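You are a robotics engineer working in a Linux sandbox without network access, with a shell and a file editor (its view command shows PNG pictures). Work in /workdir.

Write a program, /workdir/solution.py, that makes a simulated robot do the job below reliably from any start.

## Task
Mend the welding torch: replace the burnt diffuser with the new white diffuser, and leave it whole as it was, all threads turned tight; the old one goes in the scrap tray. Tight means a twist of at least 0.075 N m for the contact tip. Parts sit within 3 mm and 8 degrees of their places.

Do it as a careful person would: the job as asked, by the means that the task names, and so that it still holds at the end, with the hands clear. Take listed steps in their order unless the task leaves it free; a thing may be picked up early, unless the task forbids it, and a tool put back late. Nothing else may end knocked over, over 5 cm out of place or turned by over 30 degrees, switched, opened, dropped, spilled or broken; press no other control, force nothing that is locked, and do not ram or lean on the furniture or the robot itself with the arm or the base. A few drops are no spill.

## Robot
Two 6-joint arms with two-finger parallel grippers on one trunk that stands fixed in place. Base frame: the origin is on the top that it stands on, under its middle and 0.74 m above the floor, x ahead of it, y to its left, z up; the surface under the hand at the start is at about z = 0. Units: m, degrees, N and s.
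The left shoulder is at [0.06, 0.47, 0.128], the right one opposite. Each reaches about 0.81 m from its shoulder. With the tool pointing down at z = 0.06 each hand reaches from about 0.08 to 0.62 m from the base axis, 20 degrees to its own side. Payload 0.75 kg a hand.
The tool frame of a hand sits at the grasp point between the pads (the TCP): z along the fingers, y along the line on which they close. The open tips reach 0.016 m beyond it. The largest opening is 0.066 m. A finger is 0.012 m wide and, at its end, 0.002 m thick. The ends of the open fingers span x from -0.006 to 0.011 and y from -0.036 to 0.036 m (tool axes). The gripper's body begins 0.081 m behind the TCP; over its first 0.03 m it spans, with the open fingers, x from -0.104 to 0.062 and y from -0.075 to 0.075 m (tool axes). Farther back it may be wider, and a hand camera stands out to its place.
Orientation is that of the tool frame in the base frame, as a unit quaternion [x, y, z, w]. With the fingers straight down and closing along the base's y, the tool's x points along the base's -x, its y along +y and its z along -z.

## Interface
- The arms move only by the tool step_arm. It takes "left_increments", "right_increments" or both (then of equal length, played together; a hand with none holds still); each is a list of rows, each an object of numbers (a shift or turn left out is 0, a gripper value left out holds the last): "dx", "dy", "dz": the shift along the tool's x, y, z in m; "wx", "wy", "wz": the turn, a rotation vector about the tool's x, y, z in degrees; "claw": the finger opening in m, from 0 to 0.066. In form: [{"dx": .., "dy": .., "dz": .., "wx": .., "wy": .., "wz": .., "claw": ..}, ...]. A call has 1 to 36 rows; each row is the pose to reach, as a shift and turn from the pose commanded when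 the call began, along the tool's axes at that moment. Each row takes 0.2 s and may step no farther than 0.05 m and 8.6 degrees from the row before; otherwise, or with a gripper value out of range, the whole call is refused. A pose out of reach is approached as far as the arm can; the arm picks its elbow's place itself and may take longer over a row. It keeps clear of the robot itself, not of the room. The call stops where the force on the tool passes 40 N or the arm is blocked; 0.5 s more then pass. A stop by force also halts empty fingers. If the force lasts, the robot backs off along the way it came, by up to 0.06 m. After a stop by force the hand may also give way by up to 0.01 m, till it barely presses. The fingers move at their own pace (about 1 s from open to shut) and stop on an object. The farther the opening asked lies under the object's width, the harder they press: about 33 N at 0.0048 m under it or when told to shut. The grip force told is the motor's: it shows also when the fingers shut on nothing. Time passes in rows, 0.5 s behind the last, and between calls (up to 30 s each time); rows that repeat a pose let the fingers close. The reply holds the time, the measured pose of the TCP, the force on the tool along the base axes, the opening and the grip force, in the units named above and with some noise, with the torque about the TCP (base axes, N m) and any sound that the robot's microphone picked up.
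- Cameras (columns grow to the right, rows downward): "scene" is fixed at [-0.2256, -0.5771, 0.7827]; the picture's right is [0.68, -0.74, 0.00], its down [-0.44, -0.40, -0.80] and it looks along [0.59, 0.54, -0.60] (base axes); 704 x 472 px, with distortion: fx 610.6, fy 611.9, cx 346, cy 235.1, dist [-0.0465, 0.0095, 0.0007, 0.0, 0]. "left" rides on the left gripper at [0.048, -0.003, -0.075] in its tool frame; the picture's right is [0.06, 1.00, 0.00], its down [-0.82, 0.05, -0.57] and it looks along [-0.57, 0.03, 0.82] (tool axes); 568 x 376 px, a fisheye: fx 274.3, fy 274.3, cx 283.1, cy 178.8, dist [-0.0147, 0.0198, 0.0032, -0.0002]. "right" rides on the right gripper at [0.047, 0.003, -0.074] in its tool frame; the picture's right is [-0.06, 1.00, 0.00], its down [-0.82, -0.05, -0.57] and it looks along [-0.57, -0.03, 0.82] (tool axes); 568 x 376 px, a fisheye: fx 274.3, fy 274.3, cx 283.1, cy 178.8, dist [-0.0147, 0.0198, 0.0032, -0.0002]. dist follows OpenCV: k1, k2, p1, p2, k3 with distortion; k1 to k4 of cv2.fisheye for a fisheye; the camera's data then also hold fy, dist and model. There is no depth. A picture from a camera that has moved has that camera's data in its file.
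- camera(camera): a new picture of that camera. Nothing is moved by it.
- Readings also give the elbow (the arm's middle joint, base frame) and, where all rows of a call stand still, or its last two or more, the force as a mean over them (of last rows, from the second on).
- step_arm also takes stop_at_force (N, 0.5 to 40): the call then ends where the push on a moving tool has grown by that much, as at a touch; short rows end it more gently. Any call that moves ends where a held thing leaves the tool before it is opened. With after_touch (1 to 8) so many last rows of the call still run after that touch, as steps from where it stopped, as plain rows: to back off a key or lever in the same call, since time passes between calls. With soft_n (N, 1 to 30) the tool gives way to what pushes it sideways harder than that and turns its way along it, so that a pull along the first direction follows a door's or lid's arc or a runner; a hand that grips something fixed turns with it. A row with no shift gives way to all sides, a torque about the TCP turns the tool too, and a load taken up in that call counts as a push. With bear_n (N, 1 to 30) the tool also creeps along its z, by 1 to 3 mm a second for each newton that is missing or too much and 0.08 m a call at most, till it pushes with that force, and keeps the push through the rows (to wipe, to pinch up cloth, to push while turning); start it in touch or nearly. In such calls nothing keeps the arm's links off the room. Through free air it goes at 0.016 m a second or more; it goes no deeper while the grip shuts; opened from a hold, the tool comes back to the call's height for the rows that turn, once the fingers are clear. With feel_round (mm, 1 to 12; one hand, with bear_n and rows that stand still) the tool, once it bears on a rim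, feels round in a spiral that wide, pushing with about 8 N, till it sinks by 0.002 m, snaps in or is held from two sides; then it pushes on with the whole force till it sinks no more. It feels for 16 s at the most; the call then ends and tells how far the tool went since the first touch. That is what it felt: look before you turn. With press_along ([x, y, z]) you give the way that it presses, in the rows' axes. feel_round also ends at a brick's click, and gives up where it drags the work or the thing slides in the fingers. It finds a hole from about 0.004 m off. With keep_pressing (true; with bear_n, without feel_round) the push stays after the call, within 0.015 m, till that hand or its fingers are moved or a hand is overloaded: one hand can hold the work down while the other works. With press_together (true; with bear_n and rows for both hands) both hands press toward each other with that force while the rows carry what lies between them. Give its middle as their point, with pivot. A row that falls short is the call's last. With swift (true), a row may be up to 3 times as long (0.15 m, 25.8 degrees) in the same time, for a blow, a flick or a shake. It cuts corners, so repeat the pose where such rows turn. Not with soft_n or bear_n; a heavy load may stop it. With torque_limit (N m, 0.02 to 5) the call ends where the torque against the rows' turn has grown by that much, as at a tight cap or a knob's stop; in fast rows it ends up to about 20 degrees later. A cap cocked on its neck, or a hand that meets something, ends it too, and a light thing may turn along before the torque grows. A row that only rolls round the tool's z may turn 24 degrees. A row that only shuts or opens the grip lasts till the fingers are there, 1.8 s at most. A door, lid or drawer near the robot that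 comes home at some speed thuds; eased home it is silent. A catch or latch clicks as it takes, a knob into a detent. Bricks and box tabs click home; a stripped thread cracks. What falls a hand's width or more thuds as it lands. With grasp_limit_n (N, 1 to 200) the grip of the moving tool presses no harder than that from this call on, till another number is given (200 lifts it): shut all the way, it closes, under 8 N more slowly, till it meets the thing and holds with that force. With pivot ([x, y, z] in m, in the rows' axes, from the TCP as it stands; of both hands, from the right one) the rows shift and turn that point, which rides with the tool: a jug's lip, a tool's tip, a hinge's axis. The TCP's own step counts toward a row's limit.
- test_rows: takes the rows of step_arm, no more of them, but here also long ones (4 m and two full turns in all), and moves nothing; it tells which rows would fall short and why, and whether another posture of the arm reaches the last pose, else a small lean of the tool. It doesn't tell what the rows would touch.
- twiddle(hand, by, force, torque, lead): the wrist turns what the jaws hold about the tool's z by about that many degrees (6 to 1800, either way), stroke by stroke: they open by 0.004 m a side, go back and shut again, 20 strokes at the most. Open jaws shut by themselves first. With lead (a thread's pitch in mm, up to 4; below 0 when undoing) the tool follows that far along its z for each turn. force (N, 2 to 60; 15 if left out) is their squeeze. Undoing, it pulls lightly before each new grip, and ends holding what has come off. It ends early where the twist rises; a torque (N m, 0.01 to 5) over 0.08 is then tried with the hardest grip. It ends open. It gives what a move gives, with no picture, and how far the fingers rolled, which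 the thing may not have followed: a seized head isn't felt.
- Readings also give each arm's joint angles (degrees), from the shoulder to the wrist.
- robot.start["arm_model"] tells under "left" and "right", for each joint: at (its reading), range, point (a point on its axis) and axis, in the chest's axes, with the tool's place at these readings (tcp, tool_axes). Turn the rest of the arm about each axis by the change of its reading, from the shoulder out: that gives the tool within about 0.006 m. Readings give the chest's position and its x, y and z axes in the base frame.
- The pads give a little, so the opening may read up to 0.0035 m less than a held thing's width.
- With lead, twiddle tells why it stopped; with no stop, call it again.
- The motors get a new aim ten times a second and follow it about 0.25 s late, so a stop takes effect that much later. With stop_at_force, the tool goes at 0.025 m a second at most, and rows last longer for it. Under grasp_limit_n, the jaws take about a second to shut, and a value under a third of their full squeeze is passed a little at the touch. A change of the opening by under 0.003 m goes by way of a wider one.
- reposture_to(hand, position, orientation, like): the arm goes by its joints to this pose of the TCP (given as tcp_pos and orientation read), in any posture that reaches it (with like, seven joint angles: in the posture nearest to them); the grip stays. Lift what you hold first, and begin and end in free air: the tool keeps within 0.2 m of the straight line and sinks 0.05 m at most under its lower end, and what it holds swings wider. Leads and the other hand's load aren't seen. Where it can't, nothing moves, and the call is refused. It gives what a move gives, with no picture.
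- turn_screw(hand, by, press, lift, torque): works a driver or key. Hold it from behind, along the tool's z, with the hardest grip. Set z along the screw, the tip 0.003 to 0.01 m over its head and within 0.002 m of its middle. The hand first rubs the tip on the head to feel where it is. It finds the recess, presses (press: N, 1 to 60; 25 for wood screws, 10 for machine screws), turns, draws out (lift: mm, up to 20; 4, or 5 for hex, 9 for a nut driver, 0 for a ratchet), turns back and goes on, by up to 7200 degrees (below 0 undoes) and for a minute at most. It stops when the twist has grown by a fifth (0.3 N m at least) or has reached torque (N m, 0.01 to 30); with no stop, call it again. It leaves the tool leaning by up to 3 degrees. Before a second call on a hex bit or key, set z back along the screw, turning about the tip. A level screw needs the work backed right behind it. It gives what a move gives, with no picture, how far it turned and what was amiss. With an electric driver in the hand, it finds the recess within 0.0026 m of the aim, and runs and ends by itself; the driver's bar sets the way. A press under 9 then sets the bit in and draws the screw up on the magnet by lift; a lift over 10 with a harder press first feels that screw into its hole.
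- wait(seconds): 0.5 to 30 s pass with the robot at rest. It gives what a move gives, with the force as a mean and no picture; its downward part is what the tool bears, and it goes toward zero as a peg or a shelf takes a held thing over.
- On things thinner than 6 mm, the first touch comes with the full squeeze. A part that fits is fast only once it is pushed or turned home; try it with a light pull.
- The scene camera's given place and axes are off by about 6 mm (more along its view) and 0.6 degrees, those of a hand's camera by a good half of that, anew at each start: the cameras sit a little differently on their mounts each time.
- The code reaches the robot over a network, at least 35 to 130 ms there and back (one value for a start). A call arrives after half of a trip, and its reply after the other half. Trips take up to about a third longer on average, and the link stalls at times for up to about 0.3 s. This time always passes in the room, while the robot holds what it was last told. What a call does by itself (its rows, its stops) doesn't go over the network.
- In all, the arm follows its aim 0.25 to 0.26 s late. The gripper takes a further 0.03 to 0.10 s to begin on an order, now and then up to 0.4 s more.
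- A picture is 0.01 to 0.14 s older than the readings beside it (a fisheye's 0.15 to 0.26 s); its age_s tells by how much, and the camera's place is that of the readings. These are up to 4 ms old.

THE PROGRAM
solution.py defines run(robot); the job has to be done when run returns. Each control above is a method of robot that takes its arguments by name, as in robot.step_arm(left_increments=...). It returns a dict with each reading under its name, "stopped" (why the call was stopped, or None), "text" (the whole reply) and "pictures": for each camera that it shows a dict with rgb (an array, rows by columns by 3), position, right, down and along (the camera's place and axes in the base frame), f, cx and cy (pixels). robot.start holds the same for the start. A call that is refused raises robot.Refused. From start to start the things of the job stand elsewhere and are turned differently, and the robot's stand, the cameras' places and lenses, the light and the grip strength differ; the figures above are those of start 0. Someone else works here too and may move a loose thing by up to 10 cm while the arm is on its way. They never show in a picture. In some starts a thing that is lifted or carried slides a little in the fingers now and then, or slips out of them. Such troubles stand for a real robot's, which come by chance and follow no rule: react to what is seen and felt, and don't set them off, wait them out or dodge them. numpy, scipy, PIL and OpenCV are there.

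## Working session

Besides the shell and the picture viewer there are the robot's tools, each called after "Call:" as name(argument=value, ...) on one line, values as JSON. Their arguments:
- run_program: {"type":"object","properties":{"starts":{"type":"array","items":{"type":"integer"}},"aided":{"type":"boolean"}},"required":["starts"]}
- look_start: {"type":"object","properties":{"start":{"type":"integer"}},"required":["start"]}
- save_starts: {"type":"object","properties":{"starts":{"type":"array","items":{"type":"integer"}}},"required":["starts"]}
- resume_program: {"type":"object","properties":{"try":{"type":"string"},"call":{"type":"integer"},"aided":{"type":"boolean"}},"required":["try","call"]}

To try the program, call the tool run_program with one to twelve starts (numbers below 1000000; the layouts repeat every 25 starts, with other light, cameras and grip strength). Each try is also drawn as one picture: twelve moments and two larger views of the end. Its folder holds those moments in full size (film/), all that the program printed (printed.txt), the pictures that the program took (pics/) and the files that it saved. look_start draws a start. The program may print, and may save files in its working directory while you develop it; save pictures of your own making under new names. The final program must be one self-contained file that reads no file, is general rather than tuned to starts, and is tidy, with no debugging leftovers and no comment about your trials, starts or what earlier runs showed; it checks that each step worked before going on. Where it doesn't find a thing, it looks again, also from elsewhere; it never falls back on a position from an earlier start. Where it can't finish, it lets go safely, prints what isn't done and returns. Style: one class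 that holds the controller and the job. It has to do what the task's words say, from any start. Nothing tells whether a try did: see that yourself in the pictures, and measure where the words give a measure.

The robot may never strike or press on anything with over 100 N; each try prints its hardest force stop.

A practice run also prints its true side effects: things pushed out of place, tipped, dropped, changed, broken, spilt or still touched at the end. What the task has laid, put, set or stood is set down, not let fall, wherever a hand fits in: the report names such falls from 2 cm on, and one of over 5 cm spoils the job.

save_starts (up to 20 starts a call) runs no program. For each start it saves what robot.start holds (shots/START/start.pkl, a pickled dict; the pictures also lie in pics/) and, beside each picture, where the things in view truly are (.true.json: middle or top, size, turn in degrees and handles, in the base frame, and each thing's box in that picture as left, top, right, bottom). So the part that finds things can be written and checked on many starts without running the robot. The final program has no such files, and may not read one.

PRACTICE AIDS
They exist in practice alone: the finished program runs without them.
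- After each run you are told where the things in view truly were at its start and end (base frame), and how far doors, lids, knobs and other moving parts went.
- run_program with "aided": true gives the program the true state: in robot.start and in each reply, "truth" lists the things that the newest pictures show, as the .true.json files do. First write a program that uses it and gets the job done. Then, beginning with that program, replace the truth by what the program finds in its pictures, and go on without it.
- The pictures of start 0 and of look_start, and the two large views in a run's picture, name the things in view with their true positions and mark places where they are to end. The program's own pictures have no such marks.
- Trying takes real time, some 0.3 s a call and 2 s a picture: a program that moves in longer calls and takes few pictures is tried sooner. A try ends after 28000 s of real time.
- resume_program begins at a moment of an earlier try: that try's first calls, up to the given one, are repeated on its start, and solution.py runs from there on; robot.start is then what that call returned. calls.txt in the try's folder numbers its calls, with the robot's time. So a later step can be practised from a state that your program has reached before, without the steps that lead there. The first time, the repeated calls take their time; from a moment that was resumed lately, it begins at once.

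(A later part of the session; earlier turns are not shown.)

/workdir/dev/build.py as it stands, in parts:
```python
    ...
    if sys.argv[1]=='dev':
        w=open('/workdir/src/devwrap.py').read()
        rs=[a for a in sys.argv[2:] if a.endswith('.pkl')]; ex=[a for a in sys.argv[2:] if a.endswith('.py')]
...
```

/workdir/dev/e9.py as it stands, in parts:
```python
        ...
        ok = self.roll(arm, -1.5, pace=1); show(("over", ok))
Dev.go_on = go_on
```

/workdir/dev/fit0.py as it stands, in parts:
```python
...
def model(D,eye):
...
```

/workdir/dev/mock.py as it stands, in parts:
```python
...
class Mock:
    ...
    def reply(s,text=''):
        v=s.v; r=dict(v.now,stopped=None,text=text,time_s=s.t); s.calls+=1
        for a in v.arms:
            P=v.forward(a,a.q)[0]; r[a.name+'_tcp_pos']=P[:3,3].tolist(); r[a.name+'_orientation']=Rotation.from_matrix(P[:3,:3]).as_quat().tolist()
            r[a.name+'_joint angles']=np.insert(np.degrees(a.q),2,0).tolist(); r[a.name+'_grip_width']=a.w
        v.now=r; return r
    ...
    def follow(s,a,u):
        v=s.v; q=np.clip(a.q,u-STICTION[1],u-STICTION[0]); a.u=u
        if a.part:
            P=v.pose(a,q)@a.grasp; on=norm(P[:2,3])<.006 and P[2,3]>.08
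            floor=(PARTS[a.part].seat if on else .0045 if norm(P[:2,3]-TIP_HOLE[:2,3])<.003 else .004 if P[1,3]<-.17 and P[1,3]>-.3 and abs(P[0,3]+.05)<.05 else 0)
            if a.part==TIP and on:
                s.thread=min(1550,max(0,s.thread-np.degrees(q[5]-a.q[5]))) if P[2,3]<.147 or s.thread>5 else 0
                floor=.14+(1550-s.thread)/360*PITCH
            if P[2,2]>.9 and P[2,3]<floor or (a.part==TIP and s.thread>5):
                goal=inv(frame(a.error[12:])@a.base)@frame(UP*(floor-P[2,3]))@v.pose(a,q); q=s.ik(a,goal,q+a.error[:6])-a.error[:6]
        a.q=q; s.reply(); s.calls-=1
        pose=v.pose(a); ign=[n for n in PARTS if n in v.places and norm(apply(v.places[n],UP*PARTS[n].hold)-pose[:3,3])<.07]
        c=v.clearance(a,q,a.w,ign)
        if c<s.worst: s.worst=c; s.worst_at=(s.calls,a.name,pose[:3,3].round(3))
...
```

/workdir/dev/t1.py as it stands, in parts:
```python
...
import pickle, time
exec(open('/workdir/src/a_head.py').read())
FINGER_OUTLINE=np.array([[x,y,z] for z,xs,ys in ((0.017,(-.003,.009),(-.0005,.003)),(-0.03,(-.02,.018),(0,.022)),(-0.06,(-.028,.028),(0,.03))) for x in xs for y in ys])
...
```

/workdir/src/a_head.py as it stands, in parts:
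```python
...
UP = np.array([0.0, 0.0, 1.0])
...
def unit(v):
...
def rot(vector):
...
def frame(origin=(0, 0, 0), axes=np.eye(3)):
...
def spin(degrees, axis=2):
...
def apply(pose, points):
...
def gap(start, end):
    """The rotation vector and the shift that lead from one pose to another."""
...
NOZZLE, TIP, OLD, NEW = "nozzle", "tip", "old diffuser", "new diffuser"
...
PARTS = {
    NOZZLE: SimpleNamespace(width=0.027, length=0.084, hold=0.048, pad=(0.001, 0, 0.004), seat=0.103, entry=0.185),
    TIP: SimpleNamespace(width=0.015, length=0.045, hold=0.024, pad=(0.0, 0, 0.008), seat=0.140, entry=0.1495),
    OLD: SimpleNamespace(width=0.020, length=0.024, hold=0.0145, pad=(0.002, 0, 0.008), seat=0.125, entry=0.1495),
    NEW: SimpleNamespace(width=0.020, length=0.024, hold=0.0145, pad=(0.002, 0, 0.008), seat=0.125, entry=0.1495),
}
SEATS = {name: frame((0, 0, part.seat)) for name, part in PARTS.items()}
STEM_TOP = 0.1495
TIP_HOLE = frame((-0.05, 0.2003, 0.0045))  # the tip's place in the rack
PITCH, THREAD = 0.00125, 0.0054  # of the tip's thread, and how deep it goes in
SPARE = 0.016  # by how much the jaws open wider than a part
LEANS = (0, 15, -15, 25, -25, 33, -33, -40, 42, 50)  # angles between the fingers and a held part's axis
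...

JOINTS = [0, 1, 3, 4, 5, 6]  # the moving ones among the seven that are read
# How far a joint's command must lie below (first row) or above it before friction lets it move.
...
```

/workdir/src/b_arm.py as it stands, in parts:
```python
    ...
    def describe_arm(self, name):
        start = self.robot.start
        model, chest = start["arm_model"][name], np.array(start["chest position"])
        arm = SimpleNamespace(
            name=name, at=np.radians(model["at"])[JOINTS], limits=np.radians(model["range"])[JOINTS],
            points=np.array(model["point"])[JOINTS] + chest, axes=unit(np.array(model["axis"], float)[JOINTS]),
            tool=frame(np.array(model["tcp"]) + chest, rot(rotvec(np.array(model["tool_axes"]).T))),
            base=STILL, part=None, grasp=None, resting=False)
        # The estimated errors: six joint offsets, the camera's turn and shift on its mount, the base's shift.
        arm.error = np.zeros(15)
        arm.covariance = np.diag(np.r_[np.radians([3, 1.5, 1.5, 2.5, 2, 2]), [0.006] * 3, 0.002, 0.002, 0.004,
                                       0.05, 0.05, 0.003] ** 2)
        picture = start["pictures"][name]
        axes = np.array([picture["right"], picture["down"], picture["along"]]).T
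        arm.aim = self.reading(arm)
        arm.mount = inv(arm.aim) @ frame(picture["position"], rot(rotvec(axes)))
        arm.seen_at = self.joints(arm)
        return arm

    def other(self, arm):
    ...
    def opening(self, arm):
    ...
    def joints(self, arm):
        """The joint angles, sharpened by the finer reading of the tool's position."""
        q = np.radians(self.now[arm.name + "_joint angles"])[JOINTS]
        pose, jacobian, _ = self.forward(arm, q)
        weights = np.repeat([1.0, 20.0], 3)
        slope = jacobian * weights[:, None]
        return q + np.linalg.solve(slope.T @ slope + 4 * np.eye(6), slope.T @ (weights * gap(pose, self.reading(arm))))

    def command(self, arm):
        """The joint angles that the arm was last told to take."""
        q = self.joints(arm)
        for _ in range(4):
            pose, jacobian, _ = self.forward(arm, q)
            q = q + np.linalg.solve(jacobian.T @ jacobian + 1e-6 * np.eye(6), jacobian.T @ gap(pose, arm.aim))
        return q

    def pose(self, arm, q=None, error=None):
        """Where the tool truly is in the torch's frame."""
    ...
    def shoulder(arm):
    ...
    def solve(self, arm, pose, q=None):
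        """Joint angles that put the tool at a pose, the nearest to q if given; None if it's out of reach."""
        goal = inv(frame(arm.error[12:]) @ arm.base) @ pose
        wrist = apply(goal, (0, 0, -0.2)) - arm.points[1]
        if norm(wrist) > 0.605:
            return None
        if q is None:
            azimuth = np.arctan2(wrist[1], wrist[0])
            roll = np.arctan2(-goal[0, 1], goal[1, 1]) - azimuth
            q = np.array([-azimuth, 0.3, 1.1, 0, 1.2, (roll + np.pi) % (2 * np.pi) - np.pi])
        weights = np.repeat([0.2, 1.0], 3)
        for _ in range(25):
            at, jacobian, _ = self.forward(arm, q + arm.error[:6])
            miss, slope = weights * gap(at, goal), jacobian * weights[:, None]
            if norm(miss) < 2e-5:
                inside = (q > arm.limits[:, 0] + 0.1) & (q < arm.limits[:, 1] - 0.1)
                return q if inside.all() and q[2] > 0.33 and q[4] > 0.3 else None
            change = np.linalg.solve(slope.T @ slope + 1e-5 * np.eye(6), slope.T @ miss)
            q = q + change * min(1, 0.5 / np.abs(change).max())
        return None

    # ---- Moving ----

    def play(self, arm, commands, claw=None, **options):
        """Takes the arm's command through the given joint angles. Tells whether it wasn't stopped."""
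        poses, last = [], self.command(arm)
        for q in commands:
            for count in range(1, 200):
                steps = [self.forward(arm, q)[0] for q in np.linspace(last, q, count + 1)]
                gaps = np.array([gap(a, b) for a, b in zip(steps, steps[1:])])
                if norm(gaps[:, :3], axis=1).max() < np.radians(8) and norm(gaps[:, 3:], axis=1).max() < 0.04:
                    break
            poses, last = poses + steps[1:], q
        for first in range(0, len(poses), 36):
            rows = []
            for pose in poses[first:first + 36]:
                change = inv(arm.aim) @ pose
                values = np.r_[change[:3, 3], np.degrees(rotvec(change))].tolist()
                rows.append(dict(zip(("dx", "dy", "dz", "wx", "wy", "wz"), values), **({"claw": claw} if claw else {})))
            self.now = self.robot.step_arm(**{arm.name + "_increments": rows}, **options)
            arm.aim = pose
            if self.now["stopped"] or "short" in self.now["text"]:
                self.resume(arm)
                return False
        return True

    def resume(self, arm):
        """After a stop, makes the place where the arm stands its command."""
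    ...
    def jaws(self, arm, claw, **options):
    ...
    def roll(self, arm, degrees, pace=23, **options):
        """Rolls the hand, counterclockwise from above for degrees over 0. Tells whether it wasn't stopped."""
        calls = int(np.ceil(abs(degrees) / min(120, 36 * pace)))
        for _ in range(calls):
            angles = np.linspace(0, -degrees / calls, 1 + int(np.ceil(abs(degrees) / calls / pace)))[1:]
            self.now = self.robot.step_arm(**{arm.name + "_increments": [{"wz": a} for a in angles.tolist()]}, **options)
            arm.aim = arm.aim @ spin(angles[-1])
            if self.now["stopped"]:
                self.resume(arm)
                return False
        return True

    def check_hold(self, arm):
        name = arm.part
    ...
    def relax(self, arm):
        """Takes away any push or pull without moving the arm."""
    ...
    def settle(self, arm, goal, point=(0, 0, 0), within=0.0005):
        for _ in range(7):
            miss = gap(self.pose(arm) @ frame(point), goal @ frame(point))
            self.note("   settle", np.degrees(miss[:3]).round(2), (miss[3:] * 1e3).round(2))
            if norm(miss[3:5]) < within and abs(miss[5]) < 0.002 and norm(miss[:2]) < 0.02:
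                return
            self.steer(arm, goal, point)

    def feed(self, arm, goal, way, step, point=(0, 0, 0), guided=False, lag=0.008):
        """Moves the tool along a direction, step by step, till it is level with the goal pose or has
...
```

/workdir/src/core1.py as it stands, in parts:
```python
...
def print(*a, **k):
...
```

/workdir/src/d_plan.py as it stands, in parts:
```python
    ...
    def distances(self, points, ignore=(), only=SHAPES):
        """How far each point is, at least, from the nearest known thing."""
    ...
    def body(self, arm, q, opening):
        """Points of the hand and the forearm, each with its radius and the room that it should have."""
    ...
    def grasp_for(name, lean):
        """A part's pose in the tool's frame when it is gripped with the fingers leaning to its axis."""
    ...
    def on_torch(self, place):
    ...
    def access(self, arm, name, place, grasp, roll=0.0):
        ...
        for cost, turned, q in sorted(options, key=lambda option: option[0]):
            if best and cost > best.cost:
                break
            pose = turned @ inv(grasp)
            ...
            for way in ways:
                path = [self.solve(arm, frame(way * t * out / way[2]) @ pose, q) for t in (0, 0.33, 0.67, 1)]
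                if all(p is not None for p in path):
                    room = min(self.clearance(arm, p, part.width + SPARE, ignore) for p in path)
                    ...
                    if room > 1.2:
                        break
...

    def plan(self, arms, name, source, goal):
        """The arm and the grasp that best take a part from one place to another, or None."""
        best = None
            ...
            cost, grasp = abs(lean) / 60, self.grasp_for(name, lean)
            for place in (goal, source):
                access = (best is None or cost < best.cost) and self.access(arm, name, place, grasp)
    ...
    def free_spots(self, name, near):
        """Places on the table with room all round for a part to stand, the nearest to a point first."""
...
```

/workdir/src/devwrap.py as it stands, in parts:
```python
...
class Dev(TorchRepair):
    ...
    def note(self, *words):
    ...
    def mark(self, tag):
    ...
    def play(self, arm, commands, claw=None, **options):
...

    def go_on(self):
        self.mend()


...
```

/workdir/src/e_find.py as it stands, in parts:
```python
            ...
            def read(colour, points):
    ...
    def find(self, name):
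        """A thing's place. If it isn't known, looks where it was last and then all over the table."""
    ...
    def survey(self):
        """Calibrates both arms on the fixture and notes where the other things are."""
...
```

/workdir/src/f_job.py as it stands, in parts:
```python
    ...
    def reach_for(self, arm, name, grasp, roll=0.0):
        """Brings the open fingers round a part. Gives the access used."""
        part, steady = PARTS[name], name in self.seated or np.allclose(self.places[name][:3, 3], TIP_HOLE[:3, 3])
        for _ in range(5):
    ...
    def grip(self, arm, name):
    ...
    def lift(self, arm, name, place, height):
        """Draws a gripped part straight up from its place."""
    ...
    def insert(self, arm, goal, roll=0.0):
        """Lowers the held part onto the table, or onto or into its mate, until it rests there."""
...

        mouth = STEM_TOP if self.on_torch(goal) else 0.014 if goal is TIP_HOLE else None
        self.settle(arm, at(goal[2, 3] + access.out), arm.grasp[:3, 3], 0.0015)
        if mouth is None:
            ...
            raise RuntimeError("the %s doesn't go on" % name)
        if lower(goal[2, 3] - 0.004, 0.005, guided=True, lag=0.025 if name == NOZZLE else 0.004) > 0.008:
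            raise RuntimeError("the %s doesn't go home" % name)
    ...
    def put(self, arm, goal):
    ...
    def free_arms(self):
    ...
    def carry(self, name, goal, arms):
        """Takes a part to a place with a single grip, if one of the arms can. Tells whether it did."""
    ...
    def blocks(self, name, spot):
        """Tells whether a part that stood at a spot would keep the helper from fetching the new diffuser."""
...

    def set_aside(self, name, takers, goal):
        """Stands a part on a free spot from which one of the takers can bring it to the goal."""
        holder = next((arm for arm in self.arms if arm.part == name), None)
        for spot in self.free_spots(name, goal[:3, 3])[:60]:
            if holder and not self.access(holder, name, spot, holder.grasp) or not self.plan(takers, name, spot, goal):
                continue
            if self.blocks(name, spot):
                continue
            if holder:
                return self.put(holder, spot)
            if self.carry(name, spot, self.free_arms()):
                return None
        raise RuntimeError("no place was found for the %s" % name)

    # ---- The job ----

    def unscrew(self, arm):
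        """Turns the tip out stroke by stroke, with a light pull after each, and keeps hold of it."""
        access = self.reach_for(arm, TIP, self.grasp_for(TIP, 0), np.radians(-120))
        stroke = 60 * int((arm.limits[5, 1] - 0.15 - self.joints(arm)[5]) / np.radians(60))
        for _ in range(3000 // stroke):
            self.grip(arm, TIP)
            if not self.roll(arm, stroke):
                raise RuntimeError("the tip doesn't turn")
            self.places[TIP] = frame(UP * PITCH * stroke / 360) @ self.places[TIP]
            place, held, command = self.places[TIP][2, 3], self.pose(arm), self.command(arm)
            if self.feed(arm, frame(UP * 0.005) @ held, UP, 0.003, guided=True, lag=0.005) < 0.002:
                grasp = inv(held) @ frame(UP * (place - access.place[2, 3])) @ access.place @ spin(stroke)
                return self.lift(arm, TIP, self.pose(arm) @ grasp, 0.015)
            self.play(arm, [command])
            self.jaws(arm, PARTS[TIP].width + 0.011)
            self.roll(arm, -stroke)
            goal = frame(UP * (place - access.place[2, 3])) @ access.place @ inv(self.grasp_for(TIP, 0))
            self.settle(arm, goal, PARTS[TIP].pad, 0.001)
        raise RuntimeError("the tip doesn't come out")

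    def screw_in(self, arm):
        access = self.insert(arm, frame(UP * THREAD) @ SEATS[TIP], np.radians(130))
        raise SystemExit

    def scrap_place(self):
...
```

```bash
cd /workdir && python3 - <<'E'
p='src/b_arm.py'; s=open(p).read()
s=s.replace('''        arm = SimpleNamespace(
            name=name, at=np.radians(model["at"])[JOINTS], limits=np.radians(model["range"])[JOINTS],
            points=np.array(model["point"])[JOINTS] + chest, axes=unit(np.array(model["axis"], float)[JOINTS]),
''','''        signs = np.array([1, 1, 1, 1, 1, 1] if name == "left" else [-1, 1, 1, -1, 1, -1])  # undo the mirroring
        arm = SimpleNamespace(
            name=name, signs=signs, at=np.radians(model["at"])[JOINTS] * signs, limits=np.radians(model["range"])[JOINTS],
            points=np.array(model["point"])[JOINTS] + chest, axes=unit(np.array(model["axis"])[JOINTS] * signs[:, None]),
''')
s=s.replace('''q = np.radians(self.now[arm.name + "_joint angles"])[JOINTS]
''','''q = np.radians(self.now[arm.name + "_joint angles"])[JOINTS] * arm.signs
''')
s=s.replace('''            if self.now["stopped"]:
                self.resume(arm)
                return False
        return True

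    def check_hold''','''            if self.now["stopped"] or "short" in self.now["text"]:
                self.resume(arm)
                return False
        return True

    def check_hold''')
open(p,'w').write(s)

p='src/a_head.py'; s=open(p).read()
s=s.replace("TIP_HOLE = frame((-0.05, 0.2003, 0.0045))  # the tip's place in the rack\n","")
s=s.replace("SPARE = 0.016 ","TIP_LOOSE = frame(UP * THREAD) @ SEATS[TIP]  # where the tip rests before its thread takes\nSPARE = 0.016 ")
open(p,'w').write(s)

p='src/f_job.py'; s=open(p).read()
s=s.replace(''' or np.allclose(self.places[name][:3, 3], TIP_HOLE[:3, 3])''','')
s=s.replace('''        mouth = STEM_TOP if self.on_torch(goal) else 0.014 if goal is TIP_HOLE else None
''','''        mouth = STEM_TOP if self.on_torch(goal) else None
''')
s=s.replace("lag=0.025 if name == NOZZLE else 0.004)","lag=0.025 if name == NOZZLE else 0.009)")
i=s.index("    def set_aside("); 
s=s[:i]+'''    def set_aside(self, name, takers, goal):
        """Stands a part on a free spot from which one of the takers can bring it to the goal. Tells whether it did."""
        holder = next((arm for arm in self.arms if arm.part == name), None)
        if not holder and not self.plan(self.free_arms(), name, self.find(name)):
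            return False
        for spot in self.free_spots(name, goal[:3, 3])[:60]:
            if holder and not self.access(holder, name, spot, holder.grasp) or not self.plan(takers, name, spot, goal):
                continue
            if self.blocks(name, spot):
                continue
            if holder:
                self.put(holder, spot)
            if holder or self.carry(name, spot, self.free_arms()):
                return True
        return False

    def bring(self, name, goal):
        """Takes a part to a place with the free hands, if need be by way of another. Tells whether it did."""
        arms = self.free_arms()
        return self.carry(name, goal, arms) or self.set_aside(name, arms, goal) and self.carry(name, goal, arms)

    # ---- The job ----

    def unscrew(self, arm):
        """Turns the tip out stroke by stroke, with a light pull after each, and keeps hold of it."""
        access = self.reach_for(arm, TIP, self.grasp_for(TIP, 0), np.radians(-120))
        stroke = 60 * int((arm.limits[5, 1] - 0.15 - self.joints(arm)[5]) / np.radians(60))
        for _ in range(3000 // stroke):
            self.grip(arm, TIP)
            if not self.roll(arm, stroke):
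                raise RuntimeError("the tip doesn't turn")
            self.places[TIP] = frame(UP * PITCH * stroke / 360) @ self.places[TIP]
            place, held, command = self.places[TIP][2, 3], self.pose(arm), self.command(arm)
            if self.feed(arm, frame(UP * 0.005) @ held, UP, 0.003, guided=True, lag=0.005) < 0.002:
                grasp = inv(held) @ frame(UP * (place - access.place[2, 3])) @ access.place @ spin(stroke)
                return self.lift(arm, TIP, self.pose(arm) @ grasp, 0.015)
            self.play(arm, [command])
            self.jaws(arm, PARTS[TIP].width + 0.011)
            self.roll(arm, -stroke)
            goal = frame(UP * (place - access.place[2, 3])) @ access.place @ inv(self.grasp_for(TIP, 0))
            self.settle(arm, goal, PARTS[TIP].pad, 0.001)
        raise RuntimeError("the tip doesn't come out")

    def screw_in(self, arm):
        access = self.insert(arm, frame(UP * THREAD) @ SEATS[TIP], np.radians(130))
        raise SystemExit

    def scrap_place(self):
        return self.find("tray") @ frame(UP * 0.004)

    def mend(self):
        """Does what is left of the job, from whatever state it is in."""
        if not self.turner:
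            ways = [self.access(arm, TIP, SEATS[TIP], self.grasp_for(TIP, 0)) for arm in self.arms]
            self.turner = self.arms[int(np.argmin([way.cost if way else np.inf for way in ways]))]
            self.helper = self.other(self.turner)
        for arm in self.arms:
            if arm.part not in (None, TIP):
                self.set_aside(arm.part, self.arms, self.scrap_place() if arm.part == OLD else SEATS[arm.part])
        if TIP in self.seated and NEW not in self.seated:
            if not self.plan([self.helper], NEW, self.find(NEW), SEATS[NEW]):
                self.set_aside(NEW, [self.helper], SEATS[NEW])
            if NOZZLE in self.seated:
                self.mark("nozzle")
                if not self.set_aside(NOZZLE, self.arms, SEATS[NOZZLE]):
                    raise RuntimeError("there is no way to take the nozzle off")
            self.mark("unscrew")
            self.unscrew(self.turner)
        if OLD in self.seated:
            self.mark("old")
            if not self.bring(OLD, self.scrap_place()):
                self.set_aside(OLD, self.arms, self.scrap_place())
        if NEW not in self.seated:
            self.mark("new")
            if OLD in self.seated or not self.bring(NEW, SEATS[NEW]):
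                if self.turner.part:
                    self.put(self.turner, TIP_LOOSE)
                raise RuntimeError("one hand alone can't swap the diffusers")
        if not self.tight:
            self.mark("screw")
            self.screw_in(self.turner)
        if NOZZLE not in self.seated:
            self.mark("close")
            self.bring(NOZZLE, SEATS[NOZZLE])

    def recover(self):
        """After a step has failed, frees the hands from the work and draws them up."""
        for arm in self.arms:
            try:
                self.check_hold(arm)
            except RuntimeError as trouble:
                print(trouble)
            if not arm.resting and self.pose(arm)[2, 3] < 0.26:
                self.relax(arm)
                if not arm.part and self.opening(arm) < 0.03:
                    self.jaws(arm, self.opening(arm) + SPARE)
                self.feed(arm, frame(UP * 0.06) @ self.pose(arm), UP, 0.015, lag=0.03)

    def run(self):
        self.survey()
        self.mark("surveyed")
        self.keep_on()

    def keep_on(self):
        for _ in range(5):
            try:
                return self.mend()
            except RuntimeError as trouble:
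                self.note("trouble", trouble)
                self.recover()
'''
open(p,'w').write(s)
p='src/d_plan.py'; s=open(p).read()
s=s.replace('''    def plan(self, arms, name, source, goal):
        """The arm and the grasp that best take a part from one place to another, or None."""''','''    def plan(self, arms, name, *places):
        """The arm and the grasp that best take a part from one place to the next, or None."""''')
s=s.replace("for place in (goal, source):","for place in places[::-1]:")
open(p,'w').write(s)
p='src/devwrap.py'; s=open(p).read()
s=s.replace("    def go_on(self):\n        self.mend()","    def go_on(self):\n        self.keep_on()")
open(p,'w').write(s)
s=open('dev/e9.py').read()
s=s.replace("def go_on(self):\n    arm = self.turner\n","def screw_in(self, arm):\n").replace("Dev.go_on = go_on","    raise SystemExit\nDev.screw_in = screw_in")
open('dev/e9.py','w').write(s)
s=open('dev/mock.py').read()
s=s.replace("np.insert(np.degrees(a.q),2,0)","np.insert(np.degrees(a.q*a.signs),2,0)").replace(" .0045 if norm(P[:2,3]-TIP_HOLE[:2,3])<.003 else","")
open('dev/mock.py','w').write(s)
E
python3 dev/build.py dev dev/e9.py;  export OMP_NUM_THREADS=1; (timeout 100 python3 dev/mock.py 16 5 13 > /tmp/m1.txt 2>&1 &) ; timeout 100 python3 dev/mock.py 7 9 21; cat /tmp/m1.txt
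```

```text
1310 lines
7 exit sim 233s calls 185 pics 22 cpu 7 worst 1.17 (134, 'left', array([-0.05 , -0.236,  0.026])) 
    carry nozzle right 0 0.08 [-130.    0.    0.]
    carry old diffuser left 42 1.1 [ -50. -240.    4.]
    carry new diffuser left 0 0.02 [  0.   0. 125.]
9 ok sim 85s calls 64 pics 10 cpu 5 worst 2.59 (33, 'left', array([-0.097, -0.037,  0.141])) 
    carry nozzle left 15 0.27 [-120.  -30.    0.]
    trouble the tip can't be reached
    trouble the tip can't be reached
    trouble the tip can't be reached
    trouble the tip can't be reached
    trouble the tip can't be reached
21 exit sim 236s calls 188 pics 23 cpu 8 worst 0.71 (146, 'right', array([-0.04 ,  0.111,  0.035])) 
    carry nozzle left 0 0.04 [-120.  -40.    0.]
    carry old diffuser right 25 0.7 [ -50. -240.    4.]
    carry new diffuser right 50 2.9 [  0.   0. 125.]
16 ok sim 80s calls 63 pics 10 cpu 10 worst 3.02 (22, 'right', array([-0.   , -0.   ,  0.165])) 
    carry nozzle right 15 0.27 [-120.  -30.    0.]
    trouble the tip can't be reached
    trouble the tip can't be reached
    trouble the tip can't be reached
    trouble the tip can't be reached
    trouble the tip can't be reached
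```

```bash
cd /workdir && python3 - <<'E'
p='src/b_arm.py'; s=open(p).read()
s=s.replace('''    # ---- Moving ----
''','''    def within_reach(self, arm, pose, point):
        """The pose, leant about a point of the tool just as far as the arm's length demands."""
        centre = apply(pose, point)
        axis = unit(np.cross(centre - self.shoulder(arm), UP))
        for angle in np.arange(0, 0.2, 0.005):
            leant = frame(centre, rot(axis * angle)) @ frame(-centre) @ pose
            if norm(apply(leant, WRIST) - self.shoulder(arm)) < REACH:
                break
        return leant

    # ---- Moving ----
''')
s=s.replace('''        wrist = apply(goal, (0, 0, -0.2)) - arm.points[1]
        if norm(wrist) > 0.605:''','''        wrist = apply(goal, WRIST) - arm.points[1]
        if norm(wrist) > REACH:''')
s=s.replace("return q if inside.all() and q[2] > 0.33 and q[4] > 0.3 else None","return q if inside.all() and q[2] > 0.3 and q[4] > 0.3 else None")
s=s.replace('''        q = self.joints(arm)
        tension, pose =''','''        q, goal = self.joints(arm), self.within_reach(arm, goal, point)
        tension, pose =''')
s=s.replace('''        for _ in range(7):
            miss = gap(''','''        goal = self.within_reach(arm, goal, point)
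        for _ in range(7):
            miss = gap(''')
open(p,'w').write(s)
p='src/a_head.py'; s=open(p).read()
s=s.replace("JOINTS = [0, 1","WRIST, REACH = (0, 0, -0.2), 0.597  # the wrist in the tool's frame, and how far it may be from the shoulder\nJOINTS = [0, 1")
open(p,'w').write(s)
p='src/d_plan.py'; s=open(p).read()
s=s.replace('''                path = [self.solve(arm, frame(way * t * out / way[2]) @ pose, q) for t in (0, 0.33, 0.67, 1)]
''','''                path = [frame(way * t * out / way[2]) @ pose for t in (0, 0.33, 0.67, 1)]
                path = [self.solve(arm, self.within_reach(arm, p, grasp[:3, 3]) if name == TIP else p, q) for p in path]
''')
open(p,'w').write(s)
E
cat > /tmp/acc.py <<'E'
import sys
sys.argv=sys.argv[:1]+['']; __name__='x'
exec(open('/workdir/dev/mock.py').read())
for i in (0,2,3,14,21):
  for off in ((),(NOZZLE,),(NOZZLE,TIP)):
    m=Mock(i); v=m.v; v.seated={NOZZLE,TIP,OLD}-set(off)
    for n in off: del v.places[n]
    out=[]
    for a in v.arms:
        for lean in LEANS+(-48,):
            g=v.grasp_for(NEW,lean)
            for h in range(0,360,15):
                P=v.places[NEW]@spin(h)@inv(g); q=v.solve(a,P)
                if q is None: continue
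                pts,rad,room=v.body(a,q,.036)
                d={n:((v.distances(pts,[NEW],only=[n])-rad)/room) for n in v.places if n!=NEW}; d['table']=(pts[:,2]-rad)/room
                n=min(d,key=lambda n:d[n].min()); k=d[n].argmin()
                out.append((round(d[n].min(),2),a.name,lean,h,n,(apply(inv(P),pts[k])*1e3).round().tolist(),np.degrees(q).round().tolist()))
    out.sort(reverse=True); print(i,off)
    for o in out[:4]: print('   ',*o)
E
OMP_NUM_THREADS=1 python3 /tmp/acc.py
```

```text
0 ()
    0.5 left 33 225 leaflet [24.0, 75.0, -75.0] [35.0, 31.0, 91.0, 35.0, 69.0, -116.0]
    0.3 left -25 285 torch [-2.0, -21.0, 16.0] [54.0, 44.0, 64.0, -9.0, 96.0, -21.0]
    0.28 left 50 255 leaflet [24.0, 75.0, -75.0] [30.0, 25.0, 111.0, 68.0, 54.0, -124.0]
    0.17 left 25 225 torch [-25.0, -46.0, -52.0] [38.0, 29.0, 91.0, 27.0, 66.0, -110.0]
0 ('nozzle',)
    0.5 left 33 225 leaflet [24.0, 75.0, -75.0] [35.0, 31.0, 91.0, 35.0, 69.0, -116.0]
    0.31 left 25 210 old diffuser [-62.0, -30.0, -81.0] [39.0, 32.0, 85.0, 24.0, 74.0, -121.0]
    0.3 left -25 285 torch [-2.0, -21.0, 16.0] [54.0, 44.0, 64.0, -9.0, 96.0, -21.0]
    0.28 left 50 255 leaflet [24.0, 75.0, -75.0] [30.0, 25.0, 111.0, 68.0, 54.0, -124.0]
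0 ('nozzle', 'tip')
    0.5 left 33 225 leaflet [24.0, 75.0, -75.0] [35.0, 31.0, 91.0, 35.0, 69.0, -116.0]
    0.31 left 25 210 old diffuser [-62.0, -30.0, -81.0] [39.0, 32.0, 85.0, 24.0, 74.0, -121.0]
    0.3 left -25 285 torch [-2.0, -21.0, 16.0] [54.0, 44.0, 64.0, -9.0, 96.0, -21.0]
    0.28 left 50 255 leaflet [24.0, 75.0, -75.0] [30.0, 25.0, 111.0, 68.0, 54.0, -124.0]
2 ()
    0.09 left -48 75 table [-115.0, 27.0, -90.0] [30.0, 22.0, 117.0, 72.0, 48.0, 53.0]
    0.04 left -48 90 nozzle [62.0, 30.0, -81.0] [33.0, 17.0, 126.0, 87.0, 36.0, 53.0]
    -0.06 left -40 60 nozzle [62.0, 30.0, -81.0] [32.0, 25.0, 107.0, 54.0, 56.0, 60.0]
    -0.35 left -48 105 base [-115.0, 27.0, -102.0] [38.0, 14.0, 132.0, 108.0, 25.0, 46.0]
2 ('nozzle',)
    0.21 left -40 60 old diffuser [62.0, 30.0, -81.0] [32.0, 25.0, 107.0, 54.0, 56.0, 60.0]
    0.09 left -48 90 table [-115.0, 27.0, -90.0] [33.0, 17.0, 126.0, 87.0, 36.0, 53.0]
    0.09 left -48 75 table [-115.0, 27.0, -90.0] [30.0, 22.0, 117.0, 72.0, 48.0, 53.0]
    0.04 left 50 225 leaflet [62.0, 30.0, -135.0] [30.0, 33.0, 97.0, 55.0, 73.0, -131.0]
2 ('nozzle', 'tip')
    0.21 left -40 60 old diffuser [62.0, 30.0, -81.0] [32.0, 25.0, 107.0, 54.0, 56.0, 60.0]
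    0.09 left -48 90 table [-115.0, 27.0, -90.0] [33.0, 17.0, 126.0, 87.0, 36.0, 53.0]
    0.09 left -48 75 table [-115.0, 27.0, -90.0] [30.0, 22.0, 117.0, 72.0, 48.0, 53.0]
    0.07 left 50 240 old diffuser [-89.0, -27.0, -81.0] [29.0, 28.0, 108.0, 63.0, 61.0, -129.0]
3 ()
    1.72 right -40 180 table [-115.0, 27.0, -90.0] [-74.0, 44.0, 70.0, 38.0, 63.0, 85.0]
    1.72 right -40 165 table [-115.0, 27.0, -90.0] [-74.0, 52.0, 55.0, 34.0, 78.0, 79.0]
    1.72 left -40 180 table [-115.0, -27.0, -90.0] [71.0, 33.0, 94.0, -49.0, 54.0, -76.0]
    1.72 left -40 165 table [-115.0, -27.0, -90.0] [69.0, 29.0, 103.0, -55.0, 41.0, -83.0]
3 ('nozzle',)
    1.88 right 50 0 tip [-115.0, 13.0, -90.0] [-76.0, 46.0, 73.0, 50.0, 64.0, -105.0]
    1.88 left 50 0 tip [-115.0, 14.0, -90.0] [74.0, 35.0, 97.0, -62.0, 57.0, 116.0]
    1.72 right -40 180 table [-115.0, 27.0, -90.0] [-74.0, 44.0, 70.0, 38.0, 63.0, 85.0]
    1.72 right -40 165 table [-115.0, 27.0, -90.0] [-74.0, 52.0, 55.0, 34.0, 78.0, 79.0]
3 ('nozzle', 'tip')
    1.9 right 50 0 base [8.0, -21.0, 16.0] [-76.0, 46.0, 73.0, 50.0, 64.0, -105.0]
    1.9 left 50 0 base [8.0, 21.0, 16.0] [74.0, 35.0, 97.0, -62.0, 57.0, 116.0]
    1.72 right -40 180 table [-115.0, 27.0, -90.0] [-74.0, 44.0, 70.0, 38.0, 63.0, 85.0]
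    1.72 right -40 165 table [-115.0, 27.0, -90.0] [-74.0, 52.0, 55.0, 34.0, 78.0, 79.0]
14 ()
    0.8 right 25 90 torch [-2.0, 21.0, 16.0] [-63.0, 25.0, 96.0, -17.0, 32.0, 42.0]
    0.8 left 25 90 torch [-2.0, 21.0, 16.0] [70.0, 60.0, 37.0, -3.0, 110.0, 157.0]
    0.52 right 33 90 torch [-2.0, 21.0, 16.0] [-61.0, 23.0, 103.0, -33.0, 23.0, 57.0]
    0.45 right -15 270 torch [8.0, -21.0, 16.0] [-65.0, 28.0, 88.0, -7.0, 45.0, -149.0]
14 ('nozzle',)
    0.8 right 25 90 torch [-2.0, 21.0, 16.0] [-63.0, 25.0, 96.0, -17.0, 32.0, 42.0]
    0.8 left 25 90 torch [-2.0, 21.0, 16.0] [70.0, 60.0, 37.0, -3.0, 110.0, 157.0]
    0.52 right 33 90 torch [-2.0, 21.0, 16.0] [-61.0, 23.0, 103.0, -33.0, 23.0, 57.0]
    0.45 right -15 270 torch [8.0, -21.0, 16.0] [-65.0, 28.0, 88.0, -7.0, 45.0, -149.0]
14 ('nozzle', 'tip')
    0.8 right 25 90 torch [-2.0, 21.0, 16.0] [-63.0, 25.0, 96.0, -17.0, 32.0, 42.0]
    0.8 left 25 90 torch [-2.0, 21.0, 16.0] [70.0, 60.0, 37.0, -3.0, 110.0, 157.0]
    0.52 right 33 90 torch [-2.0, 21.0, 16.0] [-61.0, 23.0, 103.0, -33.0, 23.0, 57.0]
    0.45 right -15 270 torch [8.0, -21.0, 16.0] [-65.0, 28.0, 88.0, -7.0, 45.0, -149.0]
21 ()
    2.6 left 0 150 base [-2.0, -21.0, 16.0] [50.0, 5.0, 123.0, -3.0, 52.0, -158.0]
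    2.6 left 0 105 base [-2.0, 21.0, 16.0] [50.0, 5.0, 123.0, -3.0, 52.0, 156.0]
    2.6 left 0 90 base [-2.0, 21.0, 16.0] [50.0, 5.0, 123.0, -3.0, 52.0, 141.0]
    2.6 left 0 75 base [-2.0, 21.0, 16.0] [50.0, 5.0, 123.0, -3.0, 52.0, 126.0]
21 ('nozzle',)
    2.6 left 0 150 base [-2.0, -21.0, 16.0] [50.0, 5.0, 123.0, -3.0, 52.0, -158.0]
    2.6 left 0 105 base [-2.0, 21.0, 16.0] [50.0, 5.0, 123.0, -3.0, 52.0, 156.0]
    2.6 left 0 90 base [-2.0, 21.0, 16.0] [50.0, 5.0, 123.0, -3.0, 52.0, 141.0]
    2.6 left 0 75 base [-2.0, 21.0, 16.0] [50.0, 5.0, 123.0, -3.0, 52.0, 126.0]
21 ('nozzle', 'tip')
    2.6 left 0 150 base [-2.0, -21.0, 16.0] [50.0, 5.0, 123.0, -3.0, 52.0, -158.0]
    2.6 left 0 105 base [-2.0, 21.0, 16.0] [50.0, 5.0, 123.0, -3.0, 52.0, 156.0]
    2.6 left 0 90 base [-2.0, 21.0, 16.0] [50.0, 5.0, 123.0, -3.0, 52.0, 141.0]
    2.6 left 0 75 base [-2.0, 21.0, 16.0] [50.0, 5.0, 123.0, -3.0, 52.0, 126.0]
```

```bash
cd /workdir && cat > /tmp/acc.py <<'E'
import sys
sys.argv=sys.argv[:1]+['']; __name__='x'
exec(open('/workdir/dev/mock.py').read())
for i in (0,2,14):
  for off in ((),):
    m=Mock(i); v=m.v; v.seated={NOZZLE,TIP,OLD}-set(off)
    for n in off: del v.places[n]
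    for asides in ((0,),(-.008,.008),(-.016,.016)):
     out=[]
     for a in v.arms:
      for aside in asides:
        for lean in (-45,-42,-38,-33,-25,-15,0,15,25,33,42,50,58):
            g=v.grasp_for(NEW,lean)
            for h in range(0,360,10):
                P=v.places[NEW]@spin(h)@inv(g)@frame((0,aside,0)); q=v.solve(a,P)
                if q is None: continue
                pts,rad,room=v.body(a,q,.030+2*abs(aside))
                d={n:((v.distances(pts,[NEW],only=[n])-rad)/room) for n in v.places if n!=NEW}; d['table']=(pts[:,2]-rad)/room
                n=min(d,key=lambda n:d[n].min()); k=d[n].argmin()
                out.append((round(d[n].min(),2),a.name,lean,h,aside,n,(apply(inv(P),pts[k])*1e3).round().tolist(),np.degrees(q).round().tolist()))
     out.sort(reverse=True); print(i,off,asides)
     for o in out[:5]: print('   ',*o)
E
OMP_NUM_THREADS=1 python3 /tmp/acc.py; ls v | head -80
```

```text
0 () (0,)
    0.48 left 33 230 0 nozzle [-62.0, -30.0, -81.0] [35.0, 29.0, 94.0, 37.0, 66.0, -114.0]
    0.3 left -45 80 0 torch [22.0, 42.0, -46.0] [32.0, 22.0, 113.0, 65.0, 47.0, 63.0]
    0.29 right 33 90 0 nozzle [-87.0, 27.0, -90.0] [-60.0, 51.0, 51.0, -19.0, 51.0, 41.0]
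    0.29 left 33 90 0 nozzle [-88.0, 27.0, -90.0] [57.0, 46.0, 62.0, -18.0, 100.0, 148.0]
    0.29 left -25 280 0 nozzle [62.0, -30.0, -81.0] [54.0, 43.0, 65.0, -11.0, 95.0, -25.0]
0 () (-0.008, 0.008)
    0.62 left 25 220 0.008 torch [-25.0, -51.0, -52.0] [39.0, 31.0, 87.0, 26.0, 70.0, -113.0]
    0.52 right 33 100 -0.008 torch [10.0, 29.0, 9.0] [-58.0, 57.0, 40.0, -23.0, 61.0, 52.0]
    0.52 left 25 100 -0.008 nozzle [-75.0, 27.0, -81.0] [53.0, 43.0, 65.0, -11.0, 95.0, 154.0]
    0.48 left -25 280 0.008 nozzle [74.0, -35.0, -194.0] [54.0, 44.0, 64.0, -11.0, 95.0, -26.0]
    0.45 right 33 90 -0.008 torch [0.0, 41.0, -19.0] [-59.0, 53.0, 49.0, -19.0, 53.0, 41.0]
0 () (-0.016, 0.016)
    0.78 left 15 200 0.016 nozzle [-62.0, -30.0, -94.0] [44.0, 33.0, 80.0, 14.0, 74.0, -121.0]
    0.53 left -25 280 0.016 leaflet [-24.0, 75.0, -75.0] [53.0, 45.0, 62.0, -11.0, 96.0, -26.0]
    0.49 left 25 100 -0.016 nozzle [-73.0, 36.0, -193.0] [53.0, 44.0, 64.0, -11.0, 95.0, 153.0]
    0.45 right 33 90 -0.016 torch [0.0, 49.0, -19.0] [-59.0, 54.0, 46.0, -19.0, 54.0, 42.0]
    0.45 left -15 290 0.016 nozzle [62.0, -30.0, -81.0] [50.0, 38.0, 73.0, -5.0, 84.0, -19.0]
2 () (0,)
    0.34 left 58 240 0 leaflet [24.0, 75.0, -105.0] [26.0, 31.0, 108.0, 70.0, 66.0, -136.0]
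    0.27 left -45 70 0 nozzle [62.0, 30.0, -81.0] [31.0, 23.0, 114.0, 65.0, 51.0, 57.0]
    0.18 left 58 250 0 nozzle [-104.0, -27.0, -81.0] [27.0, 27.0, 115.0, 78.0, 59.0, -137.0]
    0.09 left -42 60 0 leaflet [-115.0, -27.0, -90.0] [31.0, 25.0, 107.0, 56.0, 57.0, 58.0]
    -0.07 left -45 80 0 nozzle [62.0, 30.0, -81.0] [32.0, 20.0, 120.0, 72.0, 43.0, 58.0]
2 () (-0.008, 0.008)
    0.63 left 58 240 -0.008 nozzle [-104.0, -14.0, -81.0] [26.0, 30.0, 110.0, 70.0, 66.0, -137.0]
    0.35 left 58 250 0.008 nozzle [-104.0, -27.0, -81.0] [26.0, 28.0, 113.0, 78.0, 59.0, -136.0]
    0.34 left -45 70 -0.008 nozzle [62.0, 30.0, -81.0] [30.0, 24.0, 112.0, 64.0, 51.0, 58.0]
    0.32 left -45 70 0.008 nozzle [62.0, 15.0, -81.0] [31.0, 22.0, 116.0, 66.0, 50.0, 56.0]
    0.31 left -45 60 0.008 leaflet [-115.0, -27.0, -90.0] [30.0, 25.0, 109.0, 59.0, 58.0, 54.0]
2 () (-0.016, 0.016)
    0.66 left -45 60 0.016 nozzle [62.0, 15.0, -81.0] [30.0, 24.0, 111.0, 60.0, 57.0, 53.0]
    0.63 left 58 80 0.016 torch [26.0, -35.0, -65.0] [65.0, 55.0, 60.0, -27.0, 112.0, 143.0]
    0.58 right -38 270 -0.016 tray [-115.0, -27.0, -103.0] [-61.0, 47.0, 62.0, -27.0, 37.0, -134.0]
    0.58 left -38 270 -0.016 tray [-115.0, -27.0, -102.0] [61.0, 45.0, 68.0, -13.0, 99.0, -29.0]
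    0.55 left 58 240 -0.016 nozzle [-104.0, -14.0, -81.0] [26.0, 29.0, 112.0, 71.0, 66.0, -138.0]
14 () (0,)
    0.8 right 25 90 0 torch [-2.0, 18.0, 16.0] [-63.0, 25.0, 96.0, -17.0, 32.0, 42.0]
    0.8 left 25 90 0 torch [-2.0, 18.0, 16.0] [70.0, 60.0, 37.0, -3.0, 110.0, 157.0]
    0.52 right 33 90 0 torch [-2.0, 18.0, 16.0] [-61.0, 23.0, 103.0, -33.0, 23.0, 57.0]
    0.45 right -15 270 0 torch [8.0, -18.0, 16.0] [-65.0, 28.0, 88.0, -7.0, 45.0, -149.0]
    0.45 left -15 270 0 torch [8.0, 18.0, 16.0] [69.0, 50.0, 54.0, 1.0, 93.0, -22.0]
14 () (-0.008, 0.008)
    1.88 left -25 250 -0.008 torch [13.0, -24.0, -5.0] [73.0, 54.0, 48.0, -9.0, 101.0, -38.0]
    1.81 left 33 70 0.008 base [8.0, 26.0, 16.0] [74.0, 61.0, 37.0, -14.0, 112.0, 140.0]
    1.65 left -15 250 -0.008 torch [13.0, -24.0, -5.0] [71.0, 46.0, 61.0, -3.0, 88.0, -39.0]
    1.41 right 25 80 0.008 nozzle [-115.0, -0.0, -90.0] [-66.0, 24.0, 98.0, -9.0, 29.0, 23.0]
    1.41 left 25 80 0.008 nozzle [-115.0, 0.0, -90.0] [72.0, 56.0, 44.0, -6.0, 105.0, 150.0]
14 () (-0.016, 0.016)
    2.29 right -15 240 -0.016 base [-2.0, 34.0, 16.0] [-70.0, 28.0, 89.0, 5.0, 43.0, 169.0]
    2.29 right -15 230 -0.016 base [-2.0, 34.0, 16.0] [-71.0, 29.0, 87.0, 9.0, 45.0, 156.0]
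    2.22 left -15 230 -0.016 tip [48.0, -65.0, -215.0] [73.0, 41.0, 71.0, -7.0, 80.0, -55.0]
    2.18 right -25 240 -0.016 tray [-104.0, -0.0, -81.0] [-71.0, 24.0, 99.0, 11.0, 28.0, 164.0]
    2.18 right -25 230 -0.016 tray [-104.0, 27.0, -81.0] [-73.0, 25.0, 97.0, 19.0, 31.0, 146.0]
a.png
b.png
c.png
d.png
```

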